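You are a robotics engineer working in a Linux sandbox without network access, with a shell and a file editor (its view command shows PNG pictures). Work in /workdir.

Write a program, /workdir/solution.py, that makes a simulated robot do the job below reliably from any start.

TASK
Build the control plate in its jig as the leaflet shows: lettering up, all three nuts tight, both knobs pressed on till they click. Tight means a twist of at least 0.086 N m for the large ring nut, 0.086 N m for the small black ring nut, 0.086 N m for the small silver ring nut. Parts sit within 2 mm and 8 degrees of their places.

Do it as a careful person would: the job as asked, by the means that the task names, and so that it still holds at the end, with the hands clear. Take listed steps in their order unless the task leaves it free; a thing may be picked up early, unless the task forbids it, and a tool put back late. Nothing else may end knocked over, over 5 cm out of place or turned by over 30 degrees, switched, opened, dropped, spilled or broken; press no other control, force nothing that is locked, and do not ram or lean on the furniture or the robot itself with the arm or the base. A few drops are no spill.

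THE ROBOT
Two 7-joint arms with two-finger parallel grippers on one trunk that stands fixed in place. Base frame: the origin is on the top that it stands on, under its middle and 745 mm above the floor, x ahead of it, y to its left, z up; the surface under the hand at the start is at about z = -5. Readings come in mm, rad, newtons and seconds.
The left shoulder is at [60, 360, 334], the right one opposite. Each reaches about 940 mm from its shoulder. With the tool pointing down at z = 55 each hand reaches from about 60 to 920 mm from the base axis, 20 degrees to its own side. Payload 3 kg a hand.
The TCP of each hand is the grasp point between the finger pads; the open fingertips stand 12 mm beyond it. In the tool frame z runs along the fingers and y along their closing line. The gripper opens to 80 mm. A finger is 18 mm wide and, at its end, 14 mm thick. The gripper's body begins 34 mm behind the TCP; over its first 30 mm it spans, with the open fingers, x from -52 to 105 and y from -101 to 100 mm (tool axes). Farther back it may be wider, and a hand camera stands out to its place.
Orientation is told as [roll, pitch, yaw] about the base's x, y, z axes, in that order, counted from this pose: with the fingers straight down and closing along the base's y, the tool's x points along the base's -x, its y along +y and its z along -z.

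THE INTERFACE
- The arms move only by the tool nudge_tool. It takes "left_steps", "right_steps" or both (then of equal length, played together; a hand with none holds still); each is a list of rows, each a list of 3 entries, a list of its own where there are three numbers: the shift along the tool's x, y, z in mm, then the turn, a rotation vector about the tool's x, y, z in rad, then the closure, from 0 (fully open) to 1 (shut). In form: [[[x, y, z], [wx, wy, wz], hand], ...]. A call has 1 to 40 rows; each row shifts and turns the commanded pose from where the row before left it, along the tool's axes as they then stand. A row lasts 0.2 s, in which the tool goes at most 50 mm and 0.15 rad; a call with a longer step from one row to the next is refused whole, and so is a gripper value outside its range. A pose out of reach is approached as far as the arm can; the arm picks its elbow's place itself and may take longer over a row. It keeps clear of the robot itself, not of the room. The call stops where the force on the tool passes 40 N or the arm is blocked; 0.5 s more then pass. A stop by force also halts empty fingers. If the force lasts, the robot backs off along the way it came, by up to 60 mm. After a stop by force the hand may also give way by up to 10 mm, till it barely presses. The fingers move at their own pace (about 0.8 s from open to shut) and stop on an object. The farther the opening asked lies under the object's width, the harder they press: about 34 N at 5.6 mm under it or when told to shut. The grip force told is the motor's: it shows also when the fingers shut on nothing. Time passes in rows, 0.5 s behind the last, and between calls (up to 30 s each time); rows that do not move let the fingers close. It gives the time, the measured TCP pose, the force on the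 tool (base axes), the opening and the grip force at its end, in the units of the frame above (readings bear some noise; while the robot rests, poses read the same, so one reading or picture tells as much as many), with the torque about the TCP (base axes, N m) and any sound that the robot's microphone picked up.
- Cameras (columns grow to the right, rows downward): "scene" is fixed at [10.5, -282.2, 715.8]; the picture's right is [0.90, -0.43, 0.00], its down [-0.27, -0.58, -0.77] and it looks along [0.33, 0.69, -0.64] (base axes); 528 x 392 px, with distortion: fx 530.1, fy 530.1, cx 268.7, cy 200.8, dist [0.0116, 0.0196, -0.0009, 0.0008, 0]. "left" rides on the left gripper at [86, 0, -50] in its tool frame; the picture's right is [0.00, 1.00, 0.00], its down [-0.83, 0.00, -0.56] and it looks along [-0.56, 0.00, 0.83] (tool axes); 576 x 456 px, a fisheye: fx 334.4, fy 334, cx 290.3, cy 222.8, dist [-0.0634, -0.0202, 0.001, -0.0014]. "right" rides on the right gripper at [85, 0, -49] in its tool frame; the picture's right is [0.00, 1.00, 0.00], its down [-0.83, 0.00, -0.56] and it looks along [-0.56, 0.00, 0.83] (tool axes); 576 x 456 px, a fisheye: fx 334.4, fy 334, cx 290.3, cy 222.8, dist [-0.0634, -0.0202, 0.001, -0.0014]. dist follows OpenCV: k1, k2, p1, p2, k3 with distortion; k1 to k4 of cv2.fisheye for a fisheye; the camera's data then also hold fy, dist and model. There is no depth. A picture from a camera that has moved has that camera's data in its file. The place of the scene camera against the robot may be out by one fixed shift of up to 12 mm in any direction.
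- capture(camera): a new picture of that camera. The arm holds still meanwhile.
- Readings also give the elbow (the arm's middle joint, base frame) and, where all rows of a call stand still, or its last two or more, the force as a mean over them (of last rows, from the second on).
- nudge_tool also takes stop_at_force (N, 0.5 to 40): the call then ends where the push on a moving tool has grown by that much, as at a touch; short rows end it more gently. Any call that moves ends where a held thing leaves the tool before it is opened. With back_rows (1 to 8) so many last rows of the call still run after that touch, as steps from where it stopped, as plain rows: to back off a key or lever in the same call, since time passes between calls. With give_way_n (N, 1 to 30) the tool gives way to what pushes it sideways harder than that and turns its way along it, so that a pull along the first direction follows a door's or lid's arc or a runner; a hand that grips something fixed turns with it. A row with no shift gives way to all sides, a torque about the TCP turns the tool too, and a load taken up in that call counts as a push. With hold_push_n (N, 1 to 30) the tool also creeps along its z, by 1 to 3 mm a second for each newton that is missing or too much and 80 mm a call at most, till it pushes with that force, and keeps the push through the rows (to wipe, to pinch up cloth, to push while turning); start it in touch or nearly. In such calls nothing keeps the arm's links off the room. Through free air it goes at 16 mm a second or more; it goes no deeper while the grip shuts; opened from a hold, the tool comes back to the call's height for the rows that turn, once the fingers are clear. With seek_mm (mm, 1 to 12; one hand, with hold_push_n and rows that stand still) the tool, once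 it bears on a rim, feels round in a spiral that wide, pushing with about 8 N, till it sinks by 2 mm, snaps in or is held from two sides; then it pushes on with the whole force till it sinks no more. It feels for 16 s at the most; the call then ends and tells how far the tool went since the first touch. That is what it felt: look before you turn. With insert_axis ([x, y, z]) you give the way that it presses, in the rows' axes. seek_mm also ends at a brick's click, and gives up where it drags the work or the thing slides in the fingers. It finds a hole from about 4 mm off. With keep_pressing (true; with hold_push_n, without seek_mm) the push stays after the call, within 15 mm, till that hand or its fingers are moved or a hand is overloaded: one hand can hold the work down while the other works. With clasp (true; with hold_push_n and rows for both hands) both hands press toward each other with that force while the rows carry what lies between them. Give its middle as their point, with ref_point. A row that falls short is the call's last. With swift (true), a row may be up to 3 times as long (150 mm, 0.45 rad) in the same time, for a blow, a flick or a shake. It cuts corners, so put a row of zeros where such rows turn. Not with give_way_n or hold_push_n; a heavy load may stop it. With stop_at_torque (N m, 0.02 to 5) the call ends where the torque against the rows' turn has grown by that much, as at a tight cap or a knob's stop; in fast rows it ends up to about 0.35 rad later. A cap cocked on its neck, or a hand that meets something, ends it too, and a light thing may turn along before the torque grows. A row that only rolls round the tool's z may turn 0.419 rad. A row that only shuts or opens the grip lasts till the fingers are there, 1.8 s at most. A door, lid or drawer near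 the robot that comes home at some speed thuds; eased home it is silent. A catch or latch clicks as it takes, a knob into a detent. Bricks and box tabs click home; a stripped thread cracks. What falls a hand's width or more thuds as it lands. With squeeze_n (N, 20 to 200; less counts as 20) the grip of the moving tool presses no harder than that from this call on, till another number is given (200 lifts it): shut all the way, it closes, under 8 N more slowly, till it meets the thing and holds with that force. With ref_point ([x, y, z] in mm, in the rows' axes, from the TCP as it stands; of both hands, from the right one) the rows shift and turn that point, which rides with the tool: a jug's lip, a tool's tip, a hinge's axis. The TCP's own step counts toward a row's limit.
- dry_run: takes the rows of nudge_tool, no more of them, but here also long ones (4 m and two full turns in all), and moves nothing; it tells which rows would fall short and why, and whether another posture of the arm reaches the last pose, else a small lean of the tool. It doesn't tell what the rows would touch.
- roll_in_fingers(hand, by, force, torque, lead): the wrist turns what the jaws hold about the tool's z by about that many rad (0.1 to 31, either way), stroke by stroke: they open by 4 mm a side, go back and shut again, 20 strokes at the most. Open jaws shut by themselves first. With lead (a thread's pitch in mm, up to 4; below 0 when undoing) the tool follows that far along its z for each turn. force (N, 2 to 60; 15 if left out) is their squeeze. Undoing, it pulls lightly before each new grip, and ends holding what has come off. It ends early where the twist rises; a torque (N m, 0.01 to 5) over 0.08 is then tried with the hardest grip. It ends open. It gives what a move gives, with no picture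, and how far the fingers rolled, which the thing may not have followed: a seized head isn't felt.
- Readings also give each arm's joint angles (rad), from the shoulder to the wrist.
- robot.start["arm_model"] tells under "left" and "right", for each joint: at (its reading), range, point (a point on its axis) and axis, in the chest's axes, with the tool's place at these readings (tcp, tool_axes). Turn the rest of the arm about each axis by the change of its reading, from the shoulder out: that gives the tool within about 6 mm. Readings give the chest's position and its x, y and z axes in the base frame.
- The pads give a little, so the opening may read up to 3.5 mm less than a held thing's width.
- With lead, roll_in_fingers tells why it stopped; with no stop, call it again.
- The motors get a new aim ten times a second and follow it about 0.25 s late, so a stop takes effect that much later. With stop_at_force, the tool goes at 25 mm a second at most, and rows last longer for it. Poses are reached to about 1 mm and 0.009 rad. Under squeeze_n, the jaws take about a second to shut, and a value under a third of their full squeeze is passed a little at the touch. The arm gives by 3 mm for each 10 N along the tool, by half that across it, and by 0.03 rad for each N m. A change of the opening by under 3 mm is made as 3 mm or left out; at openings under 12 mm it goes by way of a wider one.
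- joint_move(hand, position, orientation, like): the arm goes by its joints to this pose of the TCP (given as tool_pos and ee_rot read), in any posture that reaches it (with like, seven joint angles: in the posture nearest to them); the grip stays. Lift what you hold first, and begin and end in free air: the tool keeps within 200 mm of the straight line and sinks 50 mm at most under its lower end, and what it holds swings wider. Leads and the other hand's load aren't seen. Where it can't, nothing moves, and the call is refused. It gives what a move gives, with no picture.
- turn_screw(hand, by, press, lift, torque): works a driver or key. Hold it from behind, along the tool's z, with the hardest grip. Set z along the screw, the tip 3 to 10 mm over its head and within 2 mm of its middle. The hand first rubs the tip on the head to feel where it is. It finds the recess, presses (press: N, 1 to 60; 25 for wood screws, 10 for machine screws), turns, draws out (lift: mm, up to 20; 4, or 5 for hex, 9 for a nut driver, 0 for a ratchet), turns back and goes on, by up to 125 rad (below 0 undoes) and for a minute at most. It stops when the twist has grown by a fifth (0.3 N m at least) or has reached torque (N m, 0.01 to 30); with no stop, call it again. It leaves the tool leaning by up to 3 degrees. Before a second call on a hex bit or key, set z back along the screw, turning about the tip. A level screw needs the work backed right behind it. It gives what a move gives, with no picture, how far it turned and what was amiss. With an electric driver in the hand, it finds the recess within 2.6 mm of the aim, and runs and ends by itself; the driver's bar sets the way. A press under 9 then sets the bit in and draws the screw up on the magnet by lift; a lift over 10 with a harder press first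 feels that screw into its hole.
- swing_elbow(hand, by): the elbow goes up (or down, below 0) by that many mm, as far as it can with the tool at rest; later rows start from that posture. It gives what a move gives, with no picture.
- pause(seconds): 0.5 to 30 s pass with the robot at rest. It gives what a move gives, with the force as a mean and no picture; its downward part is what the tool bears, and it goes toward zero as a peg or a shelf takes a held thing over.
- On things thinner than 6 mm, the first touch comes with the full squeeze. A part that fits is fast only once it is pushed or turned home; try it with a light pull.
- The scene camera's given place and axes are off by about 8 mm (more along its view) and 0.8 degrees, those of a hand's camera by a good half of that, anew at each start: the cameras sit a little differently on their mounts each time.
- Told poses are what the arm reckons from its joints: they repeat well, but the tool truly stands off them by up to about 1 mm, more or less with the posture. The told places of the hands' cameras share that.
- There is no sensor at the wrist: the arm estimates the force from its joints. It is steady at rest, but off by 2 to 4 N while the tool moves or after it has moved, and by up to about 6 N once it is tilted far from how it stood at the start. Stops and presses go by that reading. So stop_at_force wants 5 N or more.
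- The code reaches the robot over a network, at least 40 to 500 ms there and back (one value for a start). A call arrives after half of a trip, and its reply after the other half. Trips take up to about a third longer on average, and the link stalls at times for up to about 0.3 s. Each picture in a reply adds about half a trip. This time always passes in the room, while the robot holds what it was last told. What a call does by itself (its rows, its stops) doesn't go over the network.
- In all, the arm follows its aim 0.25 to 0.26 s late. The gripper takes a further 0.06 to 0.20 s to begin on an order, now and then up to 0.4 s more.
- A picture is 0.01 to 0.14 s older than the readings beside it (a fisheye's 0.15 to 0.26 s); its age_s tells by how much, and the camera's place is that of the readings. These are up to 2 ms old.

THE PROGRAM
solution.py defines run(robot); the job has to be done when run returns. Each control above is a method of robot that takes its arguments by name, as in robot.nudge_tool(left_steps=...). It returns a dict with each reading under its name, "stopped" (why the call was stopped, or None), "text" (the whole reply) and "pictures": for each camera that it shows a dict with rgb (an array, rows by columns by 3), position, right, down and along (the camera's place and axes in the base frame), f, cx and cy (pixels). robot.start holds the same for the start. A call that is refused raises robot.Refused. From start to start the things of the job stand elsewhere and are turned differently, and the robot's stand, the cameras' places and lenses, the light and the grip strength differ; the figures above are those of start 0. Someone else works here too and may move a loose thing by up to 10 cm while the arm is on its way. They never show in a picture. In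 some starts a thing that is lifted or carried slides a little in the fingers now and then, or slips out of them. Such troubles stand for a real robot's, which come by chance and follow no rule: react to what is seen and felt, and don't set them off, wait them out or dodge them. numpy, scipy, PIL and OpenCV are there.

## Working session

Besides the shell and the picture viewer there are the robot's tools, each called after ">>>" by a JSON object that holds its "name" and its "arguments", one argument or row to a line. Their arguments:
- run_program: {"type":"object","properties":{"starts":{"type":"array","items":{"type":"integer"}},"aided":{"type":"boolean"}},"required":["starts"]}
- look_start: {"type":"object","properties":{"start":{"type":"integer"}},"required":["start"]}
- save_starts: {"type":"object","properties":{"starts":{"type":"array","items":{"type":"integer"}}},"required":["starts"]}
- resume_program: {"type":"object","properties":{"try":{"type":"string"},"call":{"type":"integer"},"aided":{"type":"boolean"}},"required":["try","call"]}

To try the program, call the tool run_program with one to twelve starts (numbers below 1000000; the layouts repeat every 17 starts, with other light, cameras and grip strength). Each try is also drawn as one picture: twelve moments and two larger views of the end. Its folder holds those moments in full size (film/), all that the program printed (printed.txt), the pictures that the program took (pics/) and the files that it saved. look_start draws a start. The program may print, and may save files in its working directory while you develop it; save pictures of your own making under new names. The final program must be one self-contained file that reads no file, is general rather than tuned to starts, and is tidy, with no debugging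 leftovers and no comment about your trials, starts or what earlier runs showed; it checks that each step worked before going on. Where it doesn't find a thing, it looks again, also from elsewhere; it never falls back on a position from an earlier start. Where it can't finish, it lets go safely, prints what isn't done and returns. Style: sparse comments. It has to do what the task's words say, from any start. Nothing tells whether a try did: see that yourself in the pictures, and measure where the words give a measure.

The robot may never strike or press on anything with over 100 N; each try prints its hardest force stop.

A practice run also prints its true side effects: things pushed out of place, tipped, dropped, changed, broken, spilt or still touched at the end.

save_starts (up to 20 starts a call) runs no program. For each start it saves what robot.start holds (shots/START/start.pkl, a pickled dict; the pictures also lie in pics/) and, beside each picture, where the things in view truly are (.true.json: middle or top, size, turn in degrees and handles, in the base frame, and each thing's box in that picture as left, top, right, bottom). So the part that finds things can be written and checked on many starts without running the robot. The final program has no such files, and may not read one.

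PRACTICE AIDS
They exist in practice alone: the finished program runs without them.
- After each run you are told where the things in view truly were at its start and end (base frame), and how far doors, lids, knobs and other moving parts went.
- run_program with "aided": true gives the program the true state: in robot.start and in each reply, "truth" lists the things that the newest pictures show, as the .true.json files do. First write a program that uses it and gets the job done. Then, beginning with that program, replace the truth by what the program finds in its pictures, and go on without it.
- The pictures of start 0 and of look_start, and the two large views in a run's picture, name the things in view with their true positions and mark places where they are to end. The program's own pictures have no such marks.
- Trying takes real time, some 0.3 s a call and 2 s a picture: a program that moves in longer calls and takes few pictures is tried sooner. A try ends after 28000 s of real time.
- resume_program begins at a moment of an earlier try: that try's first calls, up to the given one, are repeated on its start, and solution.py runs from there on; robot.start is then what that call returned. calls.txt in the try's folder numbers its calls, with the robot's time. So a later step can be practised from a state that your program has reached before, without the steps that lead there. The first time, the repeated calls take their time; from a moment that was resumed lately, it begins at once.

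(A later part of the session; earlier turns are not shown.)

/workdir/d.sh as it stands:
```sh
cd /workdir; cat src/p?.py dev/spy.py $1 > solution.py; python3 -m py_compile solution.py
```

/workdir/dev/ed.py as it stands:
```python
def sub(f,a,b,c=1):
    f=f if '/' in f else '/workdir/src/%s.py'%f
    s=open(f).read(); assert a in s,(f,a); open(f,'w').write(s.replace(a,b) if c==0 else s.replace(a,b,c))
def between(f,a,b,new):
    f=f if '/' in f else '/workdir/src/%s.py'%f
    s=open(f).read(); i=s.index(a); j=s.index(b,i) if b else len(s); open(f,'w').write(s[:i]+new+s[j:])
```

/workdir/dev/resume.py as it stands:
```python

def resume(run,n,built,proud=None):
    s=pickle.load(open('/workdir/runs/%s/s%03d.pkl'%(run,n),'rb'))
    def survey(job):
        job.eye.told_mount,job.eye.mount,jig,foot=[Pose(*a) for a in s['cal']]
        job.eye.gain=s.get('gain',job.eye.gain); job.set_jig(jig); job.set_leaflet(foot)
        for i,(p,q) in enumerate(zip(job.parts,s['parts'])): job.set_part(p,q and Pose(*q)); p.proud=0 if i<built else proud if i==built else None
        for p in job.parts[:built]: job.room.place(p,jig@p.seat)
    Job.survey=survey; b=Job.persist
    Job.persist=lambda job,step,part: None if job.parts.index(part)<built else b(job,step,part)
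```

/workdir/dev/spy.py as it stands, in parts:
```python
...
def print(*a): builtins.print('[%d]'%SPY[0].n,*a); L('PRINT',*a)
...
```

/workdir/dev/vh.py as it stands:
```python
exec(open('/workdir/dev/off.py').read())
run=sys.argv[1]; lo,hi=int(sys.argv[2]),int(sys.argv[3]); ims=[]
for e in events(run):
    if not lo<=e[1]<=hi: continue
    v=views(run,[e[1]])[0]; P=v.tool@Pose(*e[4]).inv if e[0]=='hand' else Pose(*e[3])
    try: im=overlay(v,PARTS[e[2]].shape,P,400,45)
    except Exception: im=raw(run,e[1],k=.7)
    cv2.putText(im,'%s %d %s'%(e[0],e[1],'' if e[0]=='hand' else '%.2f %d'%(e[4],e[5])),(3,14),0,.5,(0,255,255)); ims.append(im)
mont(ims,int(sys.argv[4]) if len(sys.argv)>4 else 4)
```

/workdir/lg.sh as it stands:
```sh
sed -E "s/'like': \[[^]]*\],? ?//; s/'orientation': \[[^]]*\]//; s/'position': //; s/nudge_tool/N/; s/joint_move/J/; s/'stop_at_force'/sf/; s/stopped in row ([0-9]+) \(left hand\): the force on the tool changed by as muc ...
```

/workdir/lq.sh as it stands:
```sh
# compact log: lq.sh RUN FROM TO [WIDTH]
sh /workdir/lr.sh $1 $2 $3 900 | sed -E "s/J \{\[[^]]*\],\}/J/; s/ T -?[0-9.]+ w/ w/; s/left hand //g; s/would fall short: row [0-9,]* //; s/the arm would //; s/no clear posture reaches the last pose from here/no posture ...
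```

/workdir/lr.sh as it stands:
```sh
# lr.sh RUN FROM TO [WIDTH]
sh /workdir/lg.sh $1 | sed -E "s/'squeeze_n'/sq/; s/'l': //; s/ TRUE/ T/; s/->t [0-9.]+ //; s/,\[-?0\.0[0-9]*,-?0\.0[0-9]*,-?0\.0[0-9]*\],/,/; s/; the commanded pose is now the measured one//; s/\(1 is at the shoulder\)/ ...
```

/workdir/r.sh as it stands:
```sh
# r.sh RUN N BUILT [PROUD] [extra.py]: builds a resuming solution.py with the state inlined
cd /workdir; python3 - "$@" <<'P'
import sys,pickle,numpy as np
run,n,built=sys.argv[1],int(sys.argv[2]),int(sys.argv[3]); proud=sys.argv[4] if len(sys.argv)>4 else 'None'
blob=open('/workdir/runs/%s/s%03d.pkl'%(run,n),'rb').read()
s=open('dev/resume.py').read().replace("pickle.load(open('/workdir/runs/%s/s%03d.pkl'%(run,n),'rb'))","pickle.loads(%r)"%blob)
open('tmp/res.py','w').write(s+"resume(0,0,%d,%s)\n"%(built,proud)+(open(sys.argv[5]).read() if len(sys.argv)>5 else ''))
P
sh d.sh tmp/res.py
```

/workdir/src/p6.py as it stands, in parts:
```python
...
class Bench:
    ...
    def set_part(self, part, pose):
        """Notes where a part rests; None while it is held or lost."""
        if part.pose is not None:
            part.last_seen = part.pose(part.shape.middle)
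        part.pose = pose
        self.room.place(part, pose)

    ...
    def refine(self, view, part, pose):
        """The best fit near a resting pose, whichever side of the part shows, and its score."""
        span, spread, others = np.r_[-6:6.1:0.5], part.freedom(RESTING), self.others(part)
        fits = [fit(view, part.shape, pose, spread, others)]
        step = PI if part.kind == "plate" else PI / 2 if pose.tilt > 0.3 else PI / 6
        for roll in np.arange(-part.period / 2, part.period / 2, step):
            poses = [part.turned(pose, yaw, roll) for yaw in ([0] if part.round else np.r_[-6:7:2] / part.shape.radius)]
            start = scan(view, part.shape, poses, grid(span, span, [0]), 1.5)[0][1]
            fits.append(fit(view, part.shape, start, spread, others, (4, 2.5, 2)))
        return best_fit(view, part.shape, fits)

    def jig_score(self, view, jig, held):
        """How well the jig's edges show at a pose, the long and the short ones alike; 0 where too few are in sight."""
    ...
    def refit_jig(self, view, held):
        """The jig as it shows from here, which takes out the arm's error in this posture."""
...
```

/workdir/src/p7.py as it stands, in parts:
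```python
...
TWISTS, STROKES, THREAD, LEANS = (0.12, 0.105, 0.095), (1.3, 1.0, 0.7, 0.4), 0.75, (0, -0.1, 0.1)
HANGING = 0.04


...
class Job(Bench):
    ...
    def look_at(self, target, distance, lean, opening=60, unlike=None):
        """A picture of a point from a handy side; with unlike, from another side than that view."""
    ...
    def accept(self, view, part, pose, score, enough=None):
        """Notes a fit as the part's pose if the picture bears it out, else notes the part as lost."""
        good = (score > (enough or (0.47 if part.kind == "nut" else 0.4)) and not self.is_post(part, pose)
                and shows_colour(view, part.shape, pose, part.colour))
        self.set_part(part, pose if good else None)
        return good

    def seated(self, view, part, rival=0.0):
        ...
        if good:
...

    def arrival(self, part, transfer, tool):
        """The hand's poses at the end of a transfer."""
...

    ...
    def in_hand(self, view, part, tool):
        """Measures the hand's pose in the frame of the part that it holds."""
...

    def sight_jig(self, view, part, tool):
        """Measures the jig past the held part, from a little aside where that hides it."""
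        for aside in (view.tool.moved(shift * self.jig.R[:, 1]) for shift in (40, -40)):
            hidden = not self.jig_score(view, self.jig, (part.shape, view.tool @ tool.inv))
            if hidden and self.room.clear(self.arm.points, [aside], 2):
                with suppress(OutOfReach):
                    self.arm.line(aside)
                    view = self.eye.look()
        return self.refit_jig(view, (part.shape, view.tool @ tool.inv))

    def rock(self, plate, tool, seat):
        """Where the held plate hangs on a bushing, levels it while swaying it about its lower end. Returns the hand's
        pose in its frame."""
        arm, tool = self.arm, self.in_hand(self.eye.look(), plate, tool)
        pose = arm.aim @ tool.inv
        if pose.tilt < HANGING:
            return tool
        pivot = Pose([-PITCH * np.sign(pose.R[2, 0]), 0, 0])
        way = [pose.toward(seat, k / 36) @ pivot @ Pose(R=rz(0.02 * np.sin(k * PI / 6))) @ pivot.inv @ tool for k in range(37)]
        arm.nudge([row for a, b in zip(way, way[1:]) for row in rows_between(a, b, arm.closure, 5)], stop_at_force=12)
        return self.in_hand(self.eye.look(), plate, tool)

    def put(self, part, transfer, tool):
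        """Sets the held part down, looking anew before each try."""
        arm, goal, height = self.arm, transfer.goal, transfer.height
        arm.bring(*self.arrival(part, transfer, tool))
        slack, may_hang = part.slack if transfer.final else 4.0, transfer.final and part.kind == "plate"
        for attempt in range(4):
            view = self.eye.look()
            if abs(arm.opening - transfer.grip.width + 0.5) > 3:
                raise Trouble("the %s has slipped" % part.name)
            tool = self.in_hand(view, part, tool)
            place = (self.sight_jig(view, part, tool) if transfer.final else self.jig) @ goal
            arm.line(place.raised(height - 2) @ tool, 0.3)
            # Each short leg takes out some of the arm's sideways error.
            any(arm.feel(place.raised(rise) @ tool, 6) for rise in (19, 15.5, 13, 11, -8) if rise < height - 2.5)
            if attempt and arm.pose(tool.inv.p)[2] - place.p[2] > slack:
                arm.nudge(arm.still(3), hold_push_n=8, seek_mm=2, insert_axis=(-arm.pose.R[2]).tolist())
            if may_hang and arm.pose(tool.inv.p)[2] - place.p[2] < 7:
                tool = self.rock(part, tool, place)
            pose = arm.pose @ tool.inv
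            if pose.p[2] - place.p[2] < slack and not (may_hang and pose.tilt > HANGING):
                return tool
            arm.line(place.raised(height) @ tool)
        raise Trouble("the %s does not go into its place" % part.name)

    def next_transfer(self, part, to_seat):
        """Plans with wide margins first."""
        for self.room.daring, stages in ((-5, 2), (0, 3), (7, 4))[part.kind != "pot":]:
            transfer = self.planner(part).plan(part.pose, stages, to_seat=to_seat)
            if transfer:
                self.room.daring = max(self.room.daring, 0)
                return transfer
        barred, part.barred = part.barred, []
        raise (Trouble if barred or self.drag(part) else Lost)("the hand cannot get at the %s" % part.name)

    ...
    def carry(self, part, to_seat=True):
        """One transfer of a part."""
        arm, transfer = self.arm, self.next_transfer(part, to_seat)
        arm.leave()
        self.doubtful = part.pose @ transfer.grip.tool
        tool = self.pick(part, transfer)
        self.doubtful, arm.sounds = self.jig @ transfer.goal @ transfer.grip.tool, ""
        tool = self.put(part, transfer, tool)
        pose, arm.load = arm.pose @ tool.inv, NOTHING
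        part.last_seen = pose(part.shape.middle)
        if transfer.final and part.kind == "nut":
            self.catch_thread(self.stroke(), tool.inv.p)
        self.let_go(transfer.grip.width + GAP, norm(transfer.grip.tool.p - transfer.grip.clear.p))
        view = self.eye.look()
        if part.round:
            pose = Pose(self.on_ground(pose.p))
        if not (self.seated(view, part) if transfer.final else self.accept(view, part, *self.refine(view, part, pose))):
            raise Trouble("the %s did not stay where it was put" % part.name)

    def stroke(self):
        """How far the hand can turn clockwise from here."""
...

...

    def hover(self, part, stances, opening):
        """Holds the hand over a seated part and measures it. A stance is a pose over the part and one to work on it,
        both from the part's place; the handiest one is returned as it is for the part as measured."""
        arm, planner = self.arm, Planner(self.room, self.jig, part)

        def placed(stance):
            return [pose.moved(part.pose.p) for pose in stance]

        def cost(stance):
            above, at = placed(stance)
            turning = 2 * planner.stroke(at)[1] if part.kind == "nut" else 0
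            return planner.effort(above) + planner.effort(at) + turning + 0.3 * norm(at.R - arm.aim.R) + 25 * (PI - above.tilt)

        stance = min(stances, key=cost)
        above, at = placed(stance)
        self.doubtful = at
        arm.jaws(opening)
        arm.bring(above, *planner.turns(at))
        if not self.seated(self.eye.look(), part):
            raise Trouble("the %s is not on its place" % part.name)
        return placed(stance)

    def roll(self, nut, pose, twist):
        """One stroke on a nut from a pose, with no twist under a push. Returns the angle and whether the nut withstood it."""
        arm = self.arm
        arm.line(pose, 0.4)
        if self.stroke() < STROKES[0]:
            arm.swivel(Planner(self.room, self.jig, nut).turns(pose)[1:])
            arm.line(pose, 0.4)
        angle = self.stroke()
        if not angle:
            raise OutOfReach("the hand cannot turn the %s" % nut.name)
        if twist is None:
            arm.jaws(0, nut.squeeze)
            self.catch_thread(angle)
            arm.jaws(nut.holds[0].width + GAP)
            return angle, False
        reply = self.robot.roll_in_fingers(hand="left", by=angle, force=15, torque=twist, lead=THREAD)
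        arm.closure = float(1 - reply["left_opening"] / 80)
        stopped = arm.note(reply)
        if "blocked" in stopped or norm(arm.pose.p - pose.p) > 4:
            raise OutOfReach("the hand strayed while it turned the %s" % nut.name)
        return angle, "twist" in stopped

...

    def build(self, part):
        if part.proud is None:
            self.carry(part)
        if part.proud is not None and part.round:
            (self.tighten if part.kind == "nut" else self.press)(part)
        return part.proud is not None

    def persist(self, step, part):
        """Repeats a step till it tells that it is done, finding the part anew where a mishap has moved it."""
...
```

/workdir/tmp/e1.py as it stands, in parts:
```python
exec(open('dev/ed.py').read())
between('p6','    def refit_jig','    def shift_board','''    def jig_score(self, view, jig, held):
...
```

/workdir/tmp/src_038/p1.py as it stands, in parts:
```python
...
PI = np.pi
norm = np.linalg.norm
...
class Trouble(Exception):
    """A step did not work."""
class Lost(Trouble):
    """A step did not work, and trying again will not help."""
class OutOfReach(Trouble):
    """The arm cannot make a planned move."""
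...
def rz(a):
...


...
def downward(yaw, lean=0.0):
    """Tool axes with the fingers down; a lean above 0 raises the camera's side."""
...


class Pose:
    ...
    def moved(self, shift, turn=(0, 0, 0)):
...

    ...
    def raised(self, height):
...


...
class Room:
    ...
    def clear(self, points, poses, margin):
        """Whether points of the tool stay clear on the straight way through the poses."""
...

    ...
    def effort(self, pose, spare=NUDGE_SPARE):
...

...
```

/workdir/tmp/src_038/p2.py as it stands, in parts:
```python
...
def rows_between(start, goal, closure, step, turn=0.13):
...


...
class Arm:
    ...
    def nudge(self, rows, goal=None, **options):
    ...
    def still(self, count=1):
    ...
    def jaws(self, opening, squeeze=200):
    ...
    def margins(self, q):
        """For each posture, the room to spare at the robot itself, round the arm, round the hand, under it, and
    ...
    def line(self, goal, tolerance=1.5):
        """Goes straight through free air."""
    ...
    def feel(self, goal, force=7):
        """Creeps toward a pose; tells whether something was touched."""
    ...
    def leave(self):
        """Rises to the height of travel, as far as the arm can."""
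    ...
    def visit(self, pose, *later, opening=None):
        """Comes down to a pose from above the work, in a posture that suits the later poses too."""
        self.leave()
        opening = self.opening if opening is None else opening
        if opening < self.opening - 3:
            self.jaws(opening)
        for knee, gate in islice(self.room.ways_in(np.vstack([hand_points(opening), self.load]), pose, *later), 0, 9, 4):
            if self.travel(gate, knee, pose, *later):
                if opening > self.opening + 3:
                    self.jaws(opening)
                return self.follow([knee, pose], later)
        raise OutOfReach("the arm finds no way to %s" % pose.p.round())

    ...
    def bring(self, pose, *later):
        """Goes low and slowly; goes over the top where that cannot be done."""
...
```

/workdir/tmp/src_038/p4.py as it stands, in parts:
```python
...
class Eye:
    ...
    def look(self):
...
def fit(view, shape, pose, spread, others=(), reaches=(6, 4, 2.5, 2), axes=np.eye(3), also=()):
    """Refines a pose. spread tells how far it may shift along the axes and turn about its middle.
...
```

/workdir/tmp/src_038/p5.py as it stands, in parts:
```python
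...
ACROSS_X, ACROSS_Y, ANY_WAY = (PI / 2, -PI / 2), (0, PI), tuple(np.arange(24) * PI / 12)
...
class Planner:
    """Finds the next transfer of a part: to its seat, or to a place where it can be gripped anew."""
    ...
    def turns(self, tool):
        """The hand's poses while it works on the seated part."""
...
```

```bash
cd /workdir && cat > tmp/e2.py <<'E'
exec(open('dev/ed.py').read())
sub('p7','HANGING = 0.04\n','')
between('p7','    def rock(','    def next_transfer','''    def put(self, part, transfer, tool):
        """Sets the held part down, looking anew before each try."""
        arm, goal, height = self.arm, transfer.goal, transfer.height
        arm.bring(*self.arrival(part, transfer, tool))
        slack = part.slack if transfer.final else 4.0
        for attempt in range(4):
            view = self.eye.look()
            if abs(arm.opening - transfer.grip.width + 0.5) > 3:
                raise Trouble("the %s has slipped" % part.name)
            tool = self.in_hand(view, part, tool)
            target = (self.sight_jig(view, part, tool) if transfer.final else self.jig) @ goal @ tool
            arm.line(target.raised(height - 2), 0.3)
            # Each short leg takes out some of the arm's sideways error.
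            any(arm.feel(target.raised(rise), 6) for rise in (19, 15.5, 13, 11, -8) if rise < height - 2.5)
            if attempt and arm.pose.p[2] - target.p[2] > slack:
                arm.nudge(arm.still(3), hold_push_n=8, seek_mm=2, insert_axis=(-arm.pose.R[2]).tolist())
            if arm.pose.p[2] - target.p[2] < slack:
                return tool
            arm.line(target.raised(height))
        raise Trouble("the %s does not go into its place" % part.name)

''')
sub('p7','''        if not (self.seated(view, part) if transfer.final else self.accept(view, part, *self.refine(view, part, pose))):
            raise Trouble("the %s did not stay where it was put" % part.name)
''','''        if transfer.final:
            stays = self.seated(view, part) or (part is self.plate and any(self.rub_down(part) for _ in range(3)))
        else:
            stays = self.accept(view, part, *self.refine(view, part, pose))
        if not stays:
            raise Trouble("the %s did not stay where it was put" % part.name)
''')
between('p7','    def hover(','    def roll(','''    def stand_over(self, part, place, stances, opening):
        """Takes the handiest stance over a place. A stance is a pose over the part and one to work on it."""
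        arm, planner = self.arm, Planner(self.room, self.jig, part)

        def cost(stance):
            above, at = stance
            turning = 2 * planner.stroke(at)[1] if part.kind == "nut" else 0
            return planner.effort(above) + planner.effort(at) + turning + 0.3 * norm(at.R - arm.aim.R) + 25 * (PI - above.tilt)

        above, self.doubtful = min(([pose.moved(place) for pose in stance] for stance in stances), key=cost)
        arm.jaws(opening)
        arm.bring(above, *planner.turns(self.doubtful))
        return above, self.doubtful

    def hover(self, part, stances, opening):
        """Takes a stance over a seated part, measures the part, and returns the stance as it should then be."""
        place = part.pose.p
        stance = self.stand_over(part, place, stances, opening)
        if not self.seated(self.eye.look(), part):
            raise Trouble("the %s is not on its place" % part.name)
        return [pose.moved(part.pose.p - place) for pose in stance]

    def rub_down(self, plate):
        """Rubs the plate to and fro with the fingertips either side of its middle; tells whether it is then seated."""
        arm, seat = self.arm, self.jig @ plate.seat
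        self.room.place(plate, seat.raised(14))
        arm.leave()
        stances = [(Pose([0, 0, 42], downward(yaw, lean)), Pose([0, 0, 11], downward(yaw))) for yaw in ANY_WAY for lean in LEANS]
        above, pose = self.stand_over(plate, seat.p, stances, 17)
        arm.line(pose.raised(18))
        arm.feel(pose, 6)
        phase = np.arange(41) * PI / 4
        rosette = 1.8 * np.sin(phase)[:, None] * rz(phase / 6)[:, :, 0]
        sway = np.outer(np.sin(0.6 * phase), [0, 0, 0.025])
        arm.nudge([[shift, turn, arm.closure] for shift, turn in zip(*np.diff([rosette, sway], axis=1).tolist())], hold_push_n=6)
        arm.nudge(rows_between(arm.aim, pose.raised(18), arm.closure, 4))
        arm.line(above)
        return self.seated(self.eye.look(), plate)

''')
sub('p7','''    def build(self, part):
        if part.proud is None:
''','''    def check_pockets(self):
        """Sees to it that all that goes under the plate is still in place."""
        view = self.look_at(self.jig([0, 0, 30]), 160, 0.35)
        for part in self.parts[:self.parts.index(self.plate)]:
            if not self.seated(view, part):
                self.persist(self.build, part)

    def build(self, part):
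        if part.proud is None:
            if part is self.plate and norm((part.pose.p - self.jig.p)[:2]) > 40:
                self.check_pockets()
''')
sub('p2','''        self.leave()
        opening = self.opening if''','''        self.leave()
        if len(self.load) and not self.room.clear(self.load, [self.aim], 0):
            raise OutOfReach("the arm cannot lift its load clear")
        opening = self.opening if''')
E
python3 tmp/e2.py
cat > tmp/x3.py <<'E'
_persist=Job.persist
def _p(job,step,part):
    if part.kind=='nut': raise Lost('end of test')
    return _persist(job,step,part)
Job.persist=_p
_sj=Job.sight_jig
Job.sight_jig=lambda job,*a: _sj(job,*a)@Pose([-52.3,0,0],rz(0.014))@Pose([52,0,0])
E
ls runs/040_start211/s*.pkl; sh lg.sh 040_start211 | grep -aE "BUILT|PLAN" | cut -c1-100
```

```text
runs/040_start211/s033.pkl
runs/040_start211/s076.pkl
runs/040_start211/s113.pkl
runs/040_start211/s166.pkl
runs/040_start211/s201.pkl
runs/040_start211/s247.pkl
runs/040_start211/s303.pkl
   ## PLAN toggle switch cost 8.0 w 11.3 dare 0 [ 0.  0. 39.] (193 629 47 y78 l0) (252 439 57 y78 l0
   ## BUILT toggle switch TRUE [252.0,438.0,45.0] y-89.0 t0 [19.0,71.0]
   ## PLAN blue pot cost 6.7 w 7.8 dare 0 [ 3. -3. 40.] (125 510 34 y29 l55) (218 583 48 y-42 l55) F
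   ## PLAN blue pot cost 6.1 w 7.8 dare 0 [ 0.  0. 38.] (214 585 45 y-59 l-0) (254 387 56 y-147 l-0)
   ## BUILT blue pot TRUE [251.0,387.0,41.0] y-88.0 t0 [19.0,63.0]
   ## PLAN green pot cost 7.3 w 7.8 dare 0 [-2. -2. 40.] (141 236 35 y-61 l50) (264 184 49 y-72 l50)
   ## PLAN green pot cost 4.5 w 17.6 dare 0 [ 0.  0. 28.] (262 186 39 y-52 l-0) (256 335 46 y-177 l-
   ## BUILT green pot TRUE [253.0,335.0,41.0] y-87.0 t0 [19.0,63.0]
   ## PLAN plate cost 12.6 w 35.8 dare 0 [-54.   0.   7.] (293 642 22 y93 l0) (251 441 50 y93 l0) Tr
   ## BUILT plate TRUE [255.0,387.0,45.0] y-87.0 t0 [44.0,46.0]
```

```bash
cd /workdir && python3 - <<'E'
exec(open('dev/ed.py').read())
sub('p2','if len(self.load) and not self.room.clear(self.load, [self.aim], 0):','if len(self.load) and (self.margins(self.q[None])[0, 2:4] < 0).all():')
E
sh r.sh 040_start211 247 3 None tmp/x3.py
```

```text
(no output)
```

>>> {"name": "resume_program", "arguments": {
  "try": "040_start211",
  "call": 247,
  "aided": true
}}

```text
start 211: the program ran to its end; ended at 525 s after 69 calls; force stops 0; side effects: none; picture: runs/041_start211/film.png
truly, at the start (base frame, mm): toggle switch middle [193.0, 629.0, 35.0], turned -87.0 degrees; blue volume pot middle [125.0, 508.0, 17.0], turned 76.0 degrees; green tone pot middle [143.0, 238.0, 17.0], turned 73.0 degrees; brass control plate middle [295.0, 588.0, 17.0], turned -87.0 degrees; large ring nut middle [216.0, 245.0, 19.0], turned -87.0 degrees; small black ring nut middle [218.0, 193.0, 19.0], turned -87.0 degrees; black dome knob middle [302.0, 218.0, 25.0], turned -87.0 degrees; small silver ring nut middle [220.0, 141.0, 19.0], turned -87.0 degrees; cream dome knob middle [304.0, 163.0, 25.0], turned -87.0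 degrees; double-coil pickup leaflet middle [534.0, -192.0, 127.0], turned -87.0 degrees; control plate leaflet middle [498.0, 322.0, 127.0], turned -80.0 degrees; bar magnet middle [327.0, -71.0, 17.0], turned -87.0 degrees; black bobbin middle [305.0, 28.0, 14.0], turned -87.0 degrees; alloy jig middle [254.0, 387.0, 18.0], turned -87.0 degrees; control plate work board middle [254.0, 387.0, 9.0], turned -87.0 degrees; steel keeper bar middle [270.0, -73.0, 17.0], turned -87.0 degrees
truly, at the end (base frame, mm): toggle switch middle [252.0, 438.0, 45.0], turned -87.0 degrees; blue volume pot middle [251.0, 387.0, 41.0], turned -87.0 degrees; green tone pot middle [253.0, 334.0, 41.0], turned -88.0 degrees; brass control plate middle [255.0, 387.0, 45.0], turned -87.0 degrees; large ring nut middle [216.0, 245.0, 19.0], turned -87.0 degrees; small black ring nut middle [218.0, 193.0, 19.0], turned -87.0 degrees; black dome knob middle [302.0, 218.0, 25.0], turned -87.0 degrees; small silver ring nut middle [220.0, 141.0, 19.0], turned -87.0 degrees; cream dome knob middle [304.0, 163.0, 25.0], turned -87.0 degrees; control plate leaflet middle [498.0, 322.0, 127.0], turned -80.0 degrees; alloy jig middle [254.0, 386.0, 18.0], turned -87.0 degrees; control plate work board middle [254.0, 387.0, 9.0], turned -87.0 degrees; double-coil pickup leaflet middle [534.0, -192.0, 127.0], turned -87.0 degrees
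[58] Stopped: end of test. Not fitted: large nut, black nut, silver nut, black knob, cream knob.
[68] real 101 s
```

```bash
cd /workdir && sh lq.sh 041_start211 0 200 230 | sed -E 's/ q \[[^]]*\]//' | grep -aE "##|TOUCH|hold_push" | head -70
```

```text
   ## jig [1.0,-0.1,-0.0,0.0,0.0,0.0] 0.96
   ## over_seat toggle switch score 0.60 proud -0.5
   ## seen toggle switch c11 0.6 [251.3 437.9  17.8] yaw -87.8 tilt 0.6
   ## jig [1.0,-0.1,-0.0,0.0,0.0,-0.0] 0.97
   ## over_seat blue pot score 0.83 proud 0.7
   ## seen blue pot c11 0.83 [253.8 385.7  19. ] yaw -86.6 tilt 0.1
   ## jig [1.0,-0.1,-0.0,0.0,0.0,-0.0] 0.97
   ## over_seat green pot score 0.72 proud 0.5
   ## seen green pot c11 0.72 [256.4 334.1  18.8] yaw -88.7 tilt 0.5
   ## PLAN plate cost 12.6 w 35.8 dare 0 [-54.   0.   7.] (293 642 22 y93 l0) (251 441 50 y93 l0) True [ 0.  0. 35.] tilt 0
   ## seen plate c22 0.9 [295.2 586.9  15.2] yaw -87.6 tilt 0.1
   ## in hand plate [0.2,0.0,0.2,0.0,0.0,-0.3] [(0.77),(0.76),(0.6),(0.34)]
   ## jig [0.8,0.5,-0.0,0.0,0.0,-0.1] 0.97
54 N {sf: 6,(16,[-0.1,0.0,18.9],1.0)} p [252.2,439.9,50.0] [0.0,0.004,1.639] F [-0.4,0.7,-0.6] w 35.2 30.8 TOUCH 11
   ## put plate [-0.4,1.1,1.5,-0.1,-0.1,1.0]
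   ## jig [0.7,0.3,-0.5,-0.0,0.0,-0.0] 0.92
   ## over_seat plate score 0.89 proud 1.2
   ## seen plate c58 0.89 [254.7 386.2  43.7] yaw -87.5 tilt 0.6
   ## BUILT plate
   ## PRINT Stopped: end of test. Not fitted: large nut,black nut,silver nut,black knob,cream knob.
   ## PRINT real 101 s
```

```bash
cd /workdir && sed -i 's/@Pose(\[-52.3,0,0\],rz(0.014))@Pose(\[52,0,0\])/@Pose([-53.3,-0.3,0],rz(-0.012))@Pose([52,0,0])/' tmp/x3.py && sh r.sh 040_start211 247 3 None tmp/x3.py
```

```text
(no output)
```

>>> {"name": "resume_program", "arguments": {
  "try": "040_start211",
  "call": 247,
  "aided": true
}}

```text
start 211: the program ran to its end; ended at 709 s after 181 calls; force stops 0; side effects: none; picture: runs/042_start211/film.png
truly, at the start (base frame, mm): toggle switch middle [193.0, 629.0, 35.0], turned -87.0 degrees; blue volume pot middle [125.0, 508.0, 17.0], turned 76.0 degrees; green tone pot middle [143.0, 238.0, 17.0], turned 73.0 degrees; brass control plate middle [295.0, 588.0, 17.0], turned -87.0 degrees; large ring nut middle [216.0, 245.0, 19.0], turned -87.0 degrees; small black ring nut middle [218.0, 193.0, 19.0], turned -87.0 degrees; black dome knob middle [302.0, 218.0, 25.0], turned -87.0 degrees; small silver ring nut middle [220.0, 141.0, 19.0], turned -87.0 degrees; cream dome knob middle [304.0, 163.0, 25.0], turned -87.0 degrees; double-coil pickup leaflet middle [534.0, -192.0, 127.0], turned -87.0 degrees; control plate leaflet middle [498.0, 322.0, 127.0], turned -80.0 degrees; bar magnet middle [327.0, -71.0, 17.0], turned -87.0 degrees; black bobbin middle [305.0, 28.0, 14.0], turned -87.0 degrees; alloy jig middle [254.0, 387.0, 18.0], turned -87.0 degrees; control plate work board middle [254.0, 387.0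, 9.0], turned -87.0 degrees; steel keeper bar middle [270.0, -73.0, 17.0], turned -87.0 degrees
truly, at the end (base frame, mm): toggle switch middle [252.0, 439.0, 45.0], turned -87.0 degrees; blue volume pot middle [251.0, 387.0, 41.0], turned -87.0 degrees; green tone pot middle [253.0, 335.0, 41.0], turned -87.0 degrees; brass control plate middle [255.0, 387.0, 45.0], turned -87.0 degrees; large ring nut middle [216.0, 245.0, 19.0], turned -87.0 degrees; small black ring nut middle [218.0, 193.0, 19.0], turned -87.0 degrees; black dome knob middle [302.0, 218.0, 25.0], turned -87.0 degrees; small silver ring nut middle [220.0, 141.0, 19.0], turned -87.0 degrees; cream dome knob middle [304.0, 163.0, 25.0], turned -87.0 degrees; control plate leaflet middle [498.0, 322.0, 127.0], turned -80.0 degrees; alloy jig middle [254.0, 387.0, 18.0], turned -87.0 degrees; control plate work board middle [254.0, 387.0, 9.0], turned -87.0 degrees; double-coil pickup leaflet middle [534.0, -192.0, 127.0], turned -87.0 degrees
[85] Trying again: a straight move was stopped.
[169] Stopped: end of test. Not fitted: large nut, black nut, silver nut, black knob, cream knob.
[178] real 302 s
```

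```bash
cd /workdir && sh lq.sh 042_start211 20 300 230 | sed -E 's/ q \[[^]]*\]//' | grep -aE "##|TOUCH|hold_push" | head -70
```

```text
   ## seen plate c23 0.9 [295.2 587.3  15.5] yaw -87.5 tilt 0.1
   ## in hand plate [-0.1,0.1,0.1,0.0,-0.0,-0.4] [(0.76),(0.49),(0.72),(0.3)]
   ## jig [1.2,0.3,-0.5,0.0,0.0,-0.1] 0.97
59 N {sf: 6,(17,[0.0,0.1,19.2],1.0)} p [251.7,442.0,57.9] [-0.002,0.002,1.607] F [-0.7,0.0,0.1] w 35.2 30.2 TOUCH 3
   ## in hand plate [0.1,-0.1,-0.0,0.0,-0.0,0.0] [(0.78),(0.55),(0.78),(0.28)]
   ## jig [0.9,0.6,-0.1,0.0,0.0,-0.2] 0.97
67 N {sf: 12,(10,[-0.8,39.9,1.8],1.0)} p [260.7,442.0,83.3] [0.012,0.0,1.608] F [-0.6,0.3,4.5] w 35.2 29.7 TOUCH 10
82 N {sf: 7,(39,[0.3,-0.3,45.9],1.0)} p [292.5,642.0,20.9] [0.005,0.0,1.613] F [0.4,0.9,0.7] w 35.2 30.6 TOUCH 39
   ## PRINT Trying again: a straight move was stopped.
   ## resolve [100,104] 0.83 [295.3 587.5  14.9] tilt 1
   ## seen plate c100 0.82 [295.3 587.5  14.8] yaw -87.8 tilt 0.2
   ## jig [0.9,-0.3,0.2,0.0,-0.0,0.3] 0.96
   ## over_seat toggle switch score 0.56 proud -1.7
   ## seen toggle switch c106 0.56 [251.1 437.9  16.9] yaw -87.3 tilt 0.1
   ## jig [0.9,-0.3,0.2,0.0,-0.0,0.3] 0.98
   ## over_seat blue pot score 0.68 proud -0.9
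   ## seen blue pot c106 0.68 [253.8 385.8  17.6] yaw -87.0 tilt 0.4
   ## jig [0.9,-0.3,0.2,0.0,-0.0,0.3] 0.98
   ## over_seat green pot score 0.73 proud 0.0
   ## seen green pot c106 0.73 [256.4 334.1  18.5] yaw -88.2 tilt 0.2
   ## PLAN plate cost 12.7 w 35.8 dare 0 [-54.   0.   7.] (293 641 22 y92 l0) (251 441 50 y93 l0) True [ 0.  0. 35.] tilt 0
   ## seen plate c114 0.89 [295.1 587.4  15. ] yaw -87.8 tilt 0.1
   ## in hand plate [0.3,0.1,0.5,0.0,0.1,-0.2] [(0.78),(0.55),(0.59),(0.22)]
   ## jig [0.7,0.0,-0.3,0.0,0.0,0.1] 0.98
146 N {sf: 6,(16,[-0.0,0.2,18.9],1.0)} p [251.1,441.1,58.8] [0.002,0.0,1.612] F [0.5,0.5,-0.7] w 35.2 29.9 TOUCH 3
   ## in hand plate [0.1,-0.0,0.2,0.0,-0.3,0.0] [(0.8),(0.61),(0.8),(0.29)]
   ## jig [0.9,0.5,-0.5,0.0,0.0,0.1] 0.98
164 N {sf: 6,(8,[0.1,-0.0,9.5],1.0)} p [251.6,440.9,58.6] [-0.004,-0.002,1.613] F [1.0,-0.1,-0.5] w 35.2 30.3 TOUCH 3
165 N {'hold_push_n': 8,'seek_mm': 2,'insert_axis': [0.002,0.004,1.0],(3,[0,0,0],[0,0,0],1.0)} p [252.2,440.1,49.1] [-0.004,-0.003,1.613] F [-0.6,-0.7,-1.7] w 35.2 30.0 the left tool went 
   ## put plate [-0.9,-0.2,0.6,0.2,-0.2,-0.6]
   ## jig [1.1,-0.3,-0.6,-0.0,0.0,0.2] 0.93
   ## over_seat plate score 0.88 proud 1.1
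   ## seen plate c169 0.88 [254.1 385.7  43.6] yaw -87.4 tilt 0.5
   ## BUILT plate
   ## PRINT Stopped: end of test. Not fitted: large nut,black nut,silver nut,black knob,cream knob.
   ## PRINT real 302 s
```

```bash
cd /workdir && python3 - <<'E'
exec(open('dev/ed.py').read())
between('p7','    def sight_jig(','    def put(','''    def sight_jig(self, view, part, tool):
        """Measures the jig past the held part, from a little aside where that hides it."""
        arm, above = self.arm, self.arm.aim.raised(8)
        for aside in (above.moved(shift * self.jig.R[:, 1]) for shift in (40, -40)):
            hidden = not self.jig_score(view, self.jig, (part.shape, view.tool @ tool.inv))
            if hidden and self.room.clear(arm.points, [above, aside], 5):
                arm.line(above)
                with suppress(OutOfReach):
                    arm.line(aside)
                    view = self.eye.look()
                arm.line(above)
        return self.refit_jig(view, (part.shape, view.tool @ tool.inv))

''')
E
cat > tmp/x4.py <<'E'
_persist=Job.persist
ERR=[(-1.3,-.3,-.012),(1.3,0.3,0.0),(0,1.3,0.015),(-0.9,-0.9,0.01),(0.8,-1.0,-0.015)]; K=[0]
def _p(job,step,part):
    if part.kind!='plate': return
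    for K[0] in range(len(ERR)):
        _persist(job,step,part); print('done',K[0])
        if K[0]==len(ERR)-1: break
        # take it off again and hold it over the seat
        part.proud=None; t=T0[0]; at=job.jig@part.seat@t.grip.tool
        job.set_part(part,job.jig@part.seat)
    raise Lost('end of test')
Job.persist=_p
T0=[]; _nt=Job.next_transfer
def _n(job,*a):
    if not T0: T0.append(_nt(job,*a))
    return T0[0]
Job.next_transfer=_n
_sj=Job.sight_jig
Job.sight_jig=lambda job,*a: _sj(job,*a)@Pose([*ERR[K[0]][:2],0],rz(ERR[K[0]][2]))
_put=Job.put
def _pp(job,part,t,tool):
    part.slack=11
    if K[0]: job.arm.line(job.arm.aim.raised(21))
    try: return _put(job,part,t,tool)
    finally: part.slack=3.2
Job.put=_pp
E
sh r.sh 040_start211 247 3 None tmp/x4.py
```

```text
(no output)
```

>>> {"name": "resume_program", "arguments": {
  "try": "040_start211",
  "call": 247,
  "aided": true
}}

```text
start 211: the program ran to its end; ended at 547 s after 83 calls; force stops 0; side effects: none; picture: runs/043_start211/film.png
truly, at the start (base frame, mm): toggle switch middle [193.0, 629.0, 35.0], turned -87.0 degrees; blue volume pot middle [125.0, 508.0, 17.0], turned 76.0 degrees; green tone pot middle [143.0, 238.0, 17.0], turned 73.0 degrees; brass control plate middle [295.0, 588.0, 17.0], turned -87.0 degrees; large ring nut middle [216.0, 245.0, 19.0], turned -87.0 degrees; small black ring nut middle [218.0, 193.0, 19.0], turned -87.0 degrees; black dome knob middle [302.0, 218.0, 25.0], turned -87.0 degrees; small silver ring nut middle [220.0, 141.0, 19.0], turned -87.0 degrees; cream dome knob middle [304.0, 163.0, 25.0], turned -87.0 degrees; double-coil pickup leaflet middle [534.0, -192.0, 127.0], turned -87.0 degrees; control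 plate leaflet middle [498.0, 322.0, 127.0], turned -80.0 degrees; bar magnet middle [327.0, -71.0, 17.0], turned -87.0 degrees; black bobbin middle [305.0, 28.0, 14.0], turned -87.0 degrees; alloy jig middle [254.0, 387.0, 18.0], turned -87.0 degrees; control plate work board middle [254.0, 387.0, 9.0], turned -87.0 degrees; steel keeper bar middle [270.0, -73.0, 17.0], turned -87.0 degrees
truly, at the end (base frame, mm): toggle switch middle [252.0, 439.0, 45.0], turned -87.0 degrees; blue volume pot middle [251.0, 386.0, 41.0], turned -87.0 degrees; green tone pot middle [254.0, 335.0, 41.0], turned -87.0 degrees; brass control plate middle [255.0, 387.0, 45.0], turned -88.0 degrees; large ring nut middle [216.0, 245.0, 19.0], turned -87.0 degrees; small black ring nut middle [218.0, 193.0, 19.0], turned -87.0 degrees; black dome knob middle [302.0, 218.0, 25.0], turned -87.0 degrees; small silver ring nut middle [220.0, 141.0, 19.0], turned -87.0 degrees; cream dome knob middle [304.0, 163.0, 25.0], turned -87.0 degrees; control plate leaflet middle [498.0, 322.0, 127.0], turned -80.0 degrees; alloy jig middle [254.0, 386.0, 18.0], turned -87.0 degrees; control plate work board middle [254.0, 387.0, 9.0], turned -87.0 degrees; double-coil pickup leaflet middle [534.0, -192.0, 127.0], turned -87.0 degrees
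[64] done 0
[74] Trying again: the plate is not where it was.
[78] Trying again: the arm finds no way to [257. 332.  71.].
[78] Trying again: the arm finds no way to [257. 332.  71.].
[78] Trying again: the arm finds no way to [257. 332.  71.].
[78] Trying again: the arm finds no way to [257. 332.  71.].
[78] Trying again: the arm finds no way to [257. 332.  71.].
[78] Trying again: the arm finds no way to [257. 332.  71.].
[78] Trying again: the arm finds no way to [257. 332.  71.].
[78] Trying again: the arm finds no way to [257. 332.  71.].
[78] Trying again: the arm finds no way to [257. 332.  71.].
[78] Trying again: the arm finds no way to [257. 332.  71.].
[78] Trying again: the arm finds no way to [257. 332.  71.].
[78] Trying again: the arm finds no way to [257. 332.  71.].
[78] Trying again: the arm finds no way to [257. 332.  71.].
[78] Stopped: the plate could not be fitted. Not fitted: plate, large nut, black nut, silver nut, black knob, cream knob.
[83] real 116 s
```

```bash
cd /workdir && sh lg.sh 043_start211 | sed -E 's/ q \[[^]]*\]//; s/np.float64//g' | grep -aE "PRINT|put pl|over_seat pl|(SEEN|seen) plate|hold_push" | cut -c1-200 | head -70
```

```text
   ## seen plate c21 0.89 [295.2 587.1  15.4] yaw -87.6 tilt 0.1 TRUE [295.0,588.0,17.0] y-87.0 t0 [16.0,18.0]
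   ## put plate [-1.5,-0.2,0.8,-0.0,-0.1,-0.5]
   ## over_seat plate score 0.89 proud 1.2
   ## seen plate c64 0.89 [254.5 386.2  43.8] yaw -87.8 tilt 0.5 TRUE [255.0,387.0,45.0] y-88.0 t0 [44.0,46.0]
   ## PRINT done 0
   ## seen plate c74 0.92 [254.6 386.1  43.8] yaw 92.2 tilt 0.1 TRUE [255.0,387.0,45.0] y-88.0 t0 [44.0,46.0]
   ## PRINT Trying again: the plate is not where it was.
   ## PRINT Trying again: the arm finds no way to [257. 332.  71.].
   ## PRINT Trying again: the arm finds no way to [257. 332.  71.].
   ## PRINT Trying again: the arm finds no way to [257. 332.  71.].
   ## PRINT Trying again: the arm finds no way to [257. 332.  71.].
   ## PRINT Trying again: the arm finds no way to [257. 332.  71.].
   ## PRINT Trying again: the arm finds no way to [257. 332.  71.].
   ## PRINT Trying again: the arm finds no way to [257. 332.  71.].
   ## PRINT Trying again: the arm finds no way to [257. 332.  71.].
   ## PRINT Trying again: the arm finds no way to [257. 332.  71.].
   ## PRINT Trying again: the arm finds no way to [257. 332.  71.].
   ## PRINT Trying again: the arm finds no way to [257. 332.  71.].
   ## PRINT Trying again: the arm finds no way to [257. 332.  71.].
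   ## PRINT Trying again: the arm finds no way to [257. 332.  71.].
   ## PRINT Stopped: the plate could not be fitted. Not fitted: plate,large nut,black nut,silver nut,black knob,cream knob.
   ## PRINT real 116 s
```

```bash
cd /workdir && python3 - <<'E'
exec(open('dev/ed.py').read())
sub('p6','''            fits.append(fit(view, part.shape, start, spread, others, (4, 2.5, 2)))
''','''            found, score = fit(view, part.shape, start, spread, others, (4, 2.5, 2))
            fits.append((found, score - 0.02 * abs(roll) / PI))
''')
E
sh r.sh 040_start211 247 3 None tmp/x4.py
```

```text
(no output)
```

>>> {"name": "resume_program", "arguments": {
  "try": "040_start211",
  "call": 247,
  "aided": true
}}

```text
start 211: the program ran to its end; ended at 734 s after 269 calls; force stops 0; side effects: none; picture: runs/044_start211/film.png
truly, at the start (base frame, mm): toggle switch middle [193.0, 629.0, 35.0], turned -87.0 degrees; blue volume pot middle [125.0, 508.0, 17.0], turned 76.0 degrees; green tone pot middle [143.0, 238.0, 17.0], turned 73.0 degrees; brass control plate middle [295.0, 588.0, 17.0], turned -87.0 degrees; large ring nut middle [216.0, 245.0, 19.0], turned -87.0 degrees; small black ring nut middle [218.0, 193.0, 19.0], turned -87.0 degrees; black dome knob middle [302.0, 218.0, 25.0], turned -87.0 degrees; small silver ring nut middle [220.0, 141.0, 19.0], turned -87.0 degrees; cream dome knob middle [304.0, 163.0, 25.0], turned -87.0 degrees; double-coil pickup leaflet middle [534.0, -192.0, 127.0], turned -87.0 degrees; control plate leaflet middle [498.0, 322.0, 127.0], turned -80.0 degrees; bar magnet middle [327.0, -71.0, 17.0], turned -87.0 degrees; black bobbin middle [305.0, 28.0, 14.0], turned -87.0 degrees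; alloy jig middle [254.0, 387.0, 18.0], turned -87.0 degrees; control plate work board middle [254.0, 387.0, 9.0], turned -87.0 degrees; steel keeper bar middle [270.0, -73.0, 17.0], turned -87.0 degrees
truly, at the end (base frame, mm): toggle switch middle [251.0, 438.0, 45.0], turned -87.0 degrees; blue volume pot middle [251.0, 386.0, 41.0], turned -87.0 degrees; green tone pot middle [253.0, 334.0, 41.0], turned -87.0 degrees; brass control plate middle [253.0, 386.0, 45.0], turned -87.0 degrees; large ring nut middle [216.0, 245.0, 19.0], turned -87.0 degrees; small black ring nut middle [218.0, 193.0, 19.0], turned -87.0 degrees; black dome knob middle [302.0, 218.0, 25.0], turned -87.0 degrees; small silver ring nut middle [220.0, 141.0, 19.0], turned -87.0 degrees; cream dome knob middle [304.0, 163.0, 25.0], turned -87.0 degrees; control plate leaflet middle [498.0, 322.0, 127.0], turned -80.0 degrees; alloy jig middle [254.0, 386.0, 18.0], turned -87.0 degrees; control plate work board middle [254.0, 387.0, 9.0], turned -87.0 degrees; double-coil pickup leaflet middle [534.0, -192.0, 127.0], turned -87.0 degrees
[66] done 0
[110] done 1
[153] done 2
[194] done 3
[259] done 4
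[259] Stopped: end of test. Not fitted: plate, large nut, black nut, silver nut, black knob, cream knob.
[269] real 322 s
```

```bash
cd /workdir && sh lg.sh 044_start211 | sed -E 's/ q \[[^]]*\]//; s/np.float64//g' | grep -aE "PRINT|put pl|over_seat pl|(SEEN|seen) plate|hold_push" | uniq | cut -c1-200 | head -70
```

```text
   ## seen plate c22 0.9 [295.4 587.3  15.6] yaw -87.5 tilt 0.1 TRUE [295.0,588.0,17.0] y-87.0 t0 [16.0,18.0]
   ## put plate [-1.1,-0.3,9.2,-0.2,0.2,-0.7]
   ## over_seat plate score 0.98 proud 1.5
   ## seen plate c66 0.98 [254.  385.9  44. ] yaw -87.5 tilt 0.9 TRUE [254.0,386.0,45.0] y-87.0 t0 [44.0,46.0]
   ## PRINT done 0
   ## seen plate c75 0.91 [254.3 385.4  44. ] yaw -87.6 tilt 0.1 TRUE [254.0,386.0,45.0] y-87.0 t0 [44.0,46.0]
   ## put plate [1.2,0.5,10.0,0.2,-0.2,0.0]
   ## over_seat plate score 0.94 proud 1.5
   ## seen plate c110 0.94 [254.1 385.9  44. ] yaw -88.2 tilt 0.6 TRUE [254.0,387.0,45.0] y-88.0 t0 [44.0,46.0]
   ## PRINT done 1
   ## seen plate c120 0.9 [254.  386.1  43.9] yaw -88.2 tilt 0.1 TRUE [254.0,387.0,45.0] y-88.0 t0 [44.0,46.0]
   ## put plate [-0.5,1.5,1.4,-0.0,-0.1,1.2]
   ## over_seat plate score 0.96 proud 1.2
   ## seen plate c153 0.96 [253.9 386.   44.1] yaw -87.2 tilt 0.6 TRUE [254.0,386.0,45.0] y-87.0 t0 [44.0,46.0]
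   ## PRINT done 2
   ## seen plate c163 0.92 [253.8 385.9  43.8] yaw -87.3 tilt 0.1 TRUE [254.0,386.0,45.0] y-87.0 t0 [44.0,46.0]
   ## put plate [-0.6,-0.3,1.3,-0.0,-0.1,0.5]
   ## over_seat plate score 0.95 proud 1.2
   ## seen plate c194 0.95 [254.2 386.1  43.9] yaw -87.0 tilt 0.5 TRUE [255.0,387.0,45.0] y-87.0 t0 [44.0,46.0]
   ## PRINT done 3
   ## seen plate c204 0.92 [254.4 386.2  43.8] yaw -87.0 tilt 0.1 TRUE [255.0,387.0,45.0] y-87.0 t0 [44.0,46.0]
   ## put plate [0.8,-0.7,9.7,-0.0,-0.0,-0.7]
   ## over_seat plate score 0.81 proud 9.9
   ## NOTSEEN plate c235 0.0 [254.  386.   52.5] yaw -88.0 tilt 0.5 TRUE [254.0,385.0,54.0] y-88.0 t1 [52.0,56.0]
255 N {'hold_push_n': 6,'l': (40,[-0.0,0.0,0.0],[0.0,0.0,-0.0],0.79)} ->t 718.5 p [253.8,386.1,60.2] [-0.002,0.0,2.883] F [0.4,-0.6,0.4] T 0.05 w 17.5 0.1
   ## over_seat plate score 0.60 proud 2.0
   ## seen plate c259 0.6 [254.3 386.8  45. ] yaw -86.7 tilt 2.7 TRUE [253.0,386.0,45.0] y-87.0 t0 [44.0,46.0]
   ## PRINT done 4
   ## PRINT Stopped: end of test. Not fitted: plate,large nut,black nut,silver nut,black knob,cream knob.
   ## PRINT real 322 s
```

```bash
cd /workdir && cp runs/040_start211/cal.pkl runs/044_start211/ && python3 dev/vh.py 044_start211 230 260 2; sh lq.sh 044_start211 236 260 200 | sed -E 's/ q \[[^]]*\]//'
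```

```text
237 N {sf: 12,(6,[0.0,0.0,-20.2],0.39)} p [252.1,439.2,101.0] [0.002,0.0,1.609] F [-0.3,0.2,0.0] w 48.5 0.1
239 N {sf: 12,(4,[-5.2,-14.0,0.2],0.39)} p [265.5,445.0,100.0] [0.002,0.001,1.611] F [-0.1,-0.6,-0.6] w 48.5 0.1
240 N {sq: 200,(2,[0,0,0],[0,0,0],0.79)} p [265.7,445.3,100.3] [0.002,0.001,1.611] F [-0.4,-0.8,-1.0] w 17.5 0.1
242 N {sf: 12,(7,[11.6,-23.2,-0.0],[0.001,0.0,-0.33],0.79)} p [290.5,437.1,100.1] [0.003,0.0,1.939] F [0.8,1.0,0.5] w 17.5 0.0
244 N {sf: 12,(4,[15.2,0.9,-0.1],[0.001,0.0,-0.369],0.79)} p [297.0,423.9,100.1] [0.0,0.003,2.311] F [0.3,0.7,0.5] w 17.5 0.1
246 N {sf: 12,(7,[-1.8,26.2,-0.1],[0.0,-0.001,-0.316],0.79)} p [279.0,404.8,100.2] [0.0,0.002,2.625] F [1.1,-0.7,0.1] w 17.5 0.0
248 N {sf: 12,(8,[-15.9,26.3,-0.0],[0.0,-0.001,-0.254],0.79)} p [254.1,387.4,99.8] [-0.004,0.0,2.876] F [-0.1,0.1,0.5] w 17.5 0.1
250 N {sf: 12,(4,[-0.0,0.3,15.1],0.79)} p [254.1,386.7,85.2] [0.002,0.0,2.878] F [-0.2,0.7,0.3] w 17.5 0.0
252 N {sf: 12,(4,[-0.1,-0.0,13.1],0.79)} p [254.3,386.4,72.2] [0.002,0.0,2.878] F [0.8,0.2,0.3] w 17.5 0.1
254 N {sf: 6,(16,[-0.2,-0.1,18.1],0.79)} p [254.0,386.8,66.9] [0.002,0.0,2.878] F [0.6,-0.7,1.5] w 17.5 0.2 TOUCH 7
255 N {'hold_push_n': 6,(40,[0.0,0.0,-0.0],0.79)} p [253.8,386.1,60.2] [-0.002,0.0,2.883] F [0.4,-0.6,0.4] w 17.5 0.1
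256 N {(3,[-0.1,-0.7,-11.8],0.79)} p [253.7,386.8,71.6] [0.005,0.0,2.874] F [-0.4,0.7,-0.3] w 17.5 0.0
258 N {sf: 12,(4,[0.2,-0.0,-13.4],0.79)} p [254.0,386.8,84.6] [0.001,-0.002,2.882] F [0.4,0.5,-0.4] w 17.5 0.0
   ## jig [0.1,0.5,-0.0,0.0,0.0,-0.2] 0.95
   ## over_seat plate score 0.60 proud 2.0
   ## seen plate c259 0.6 [254.3 386.8  45. ] yaw -86.7 tilt 2.7
   ## BUILT plate
   ## PRINT done 4
   ## PRINT Stopped: end of test. Not fitted: plate,large nut,black nut,silver nut,black knob,cream knob.
```

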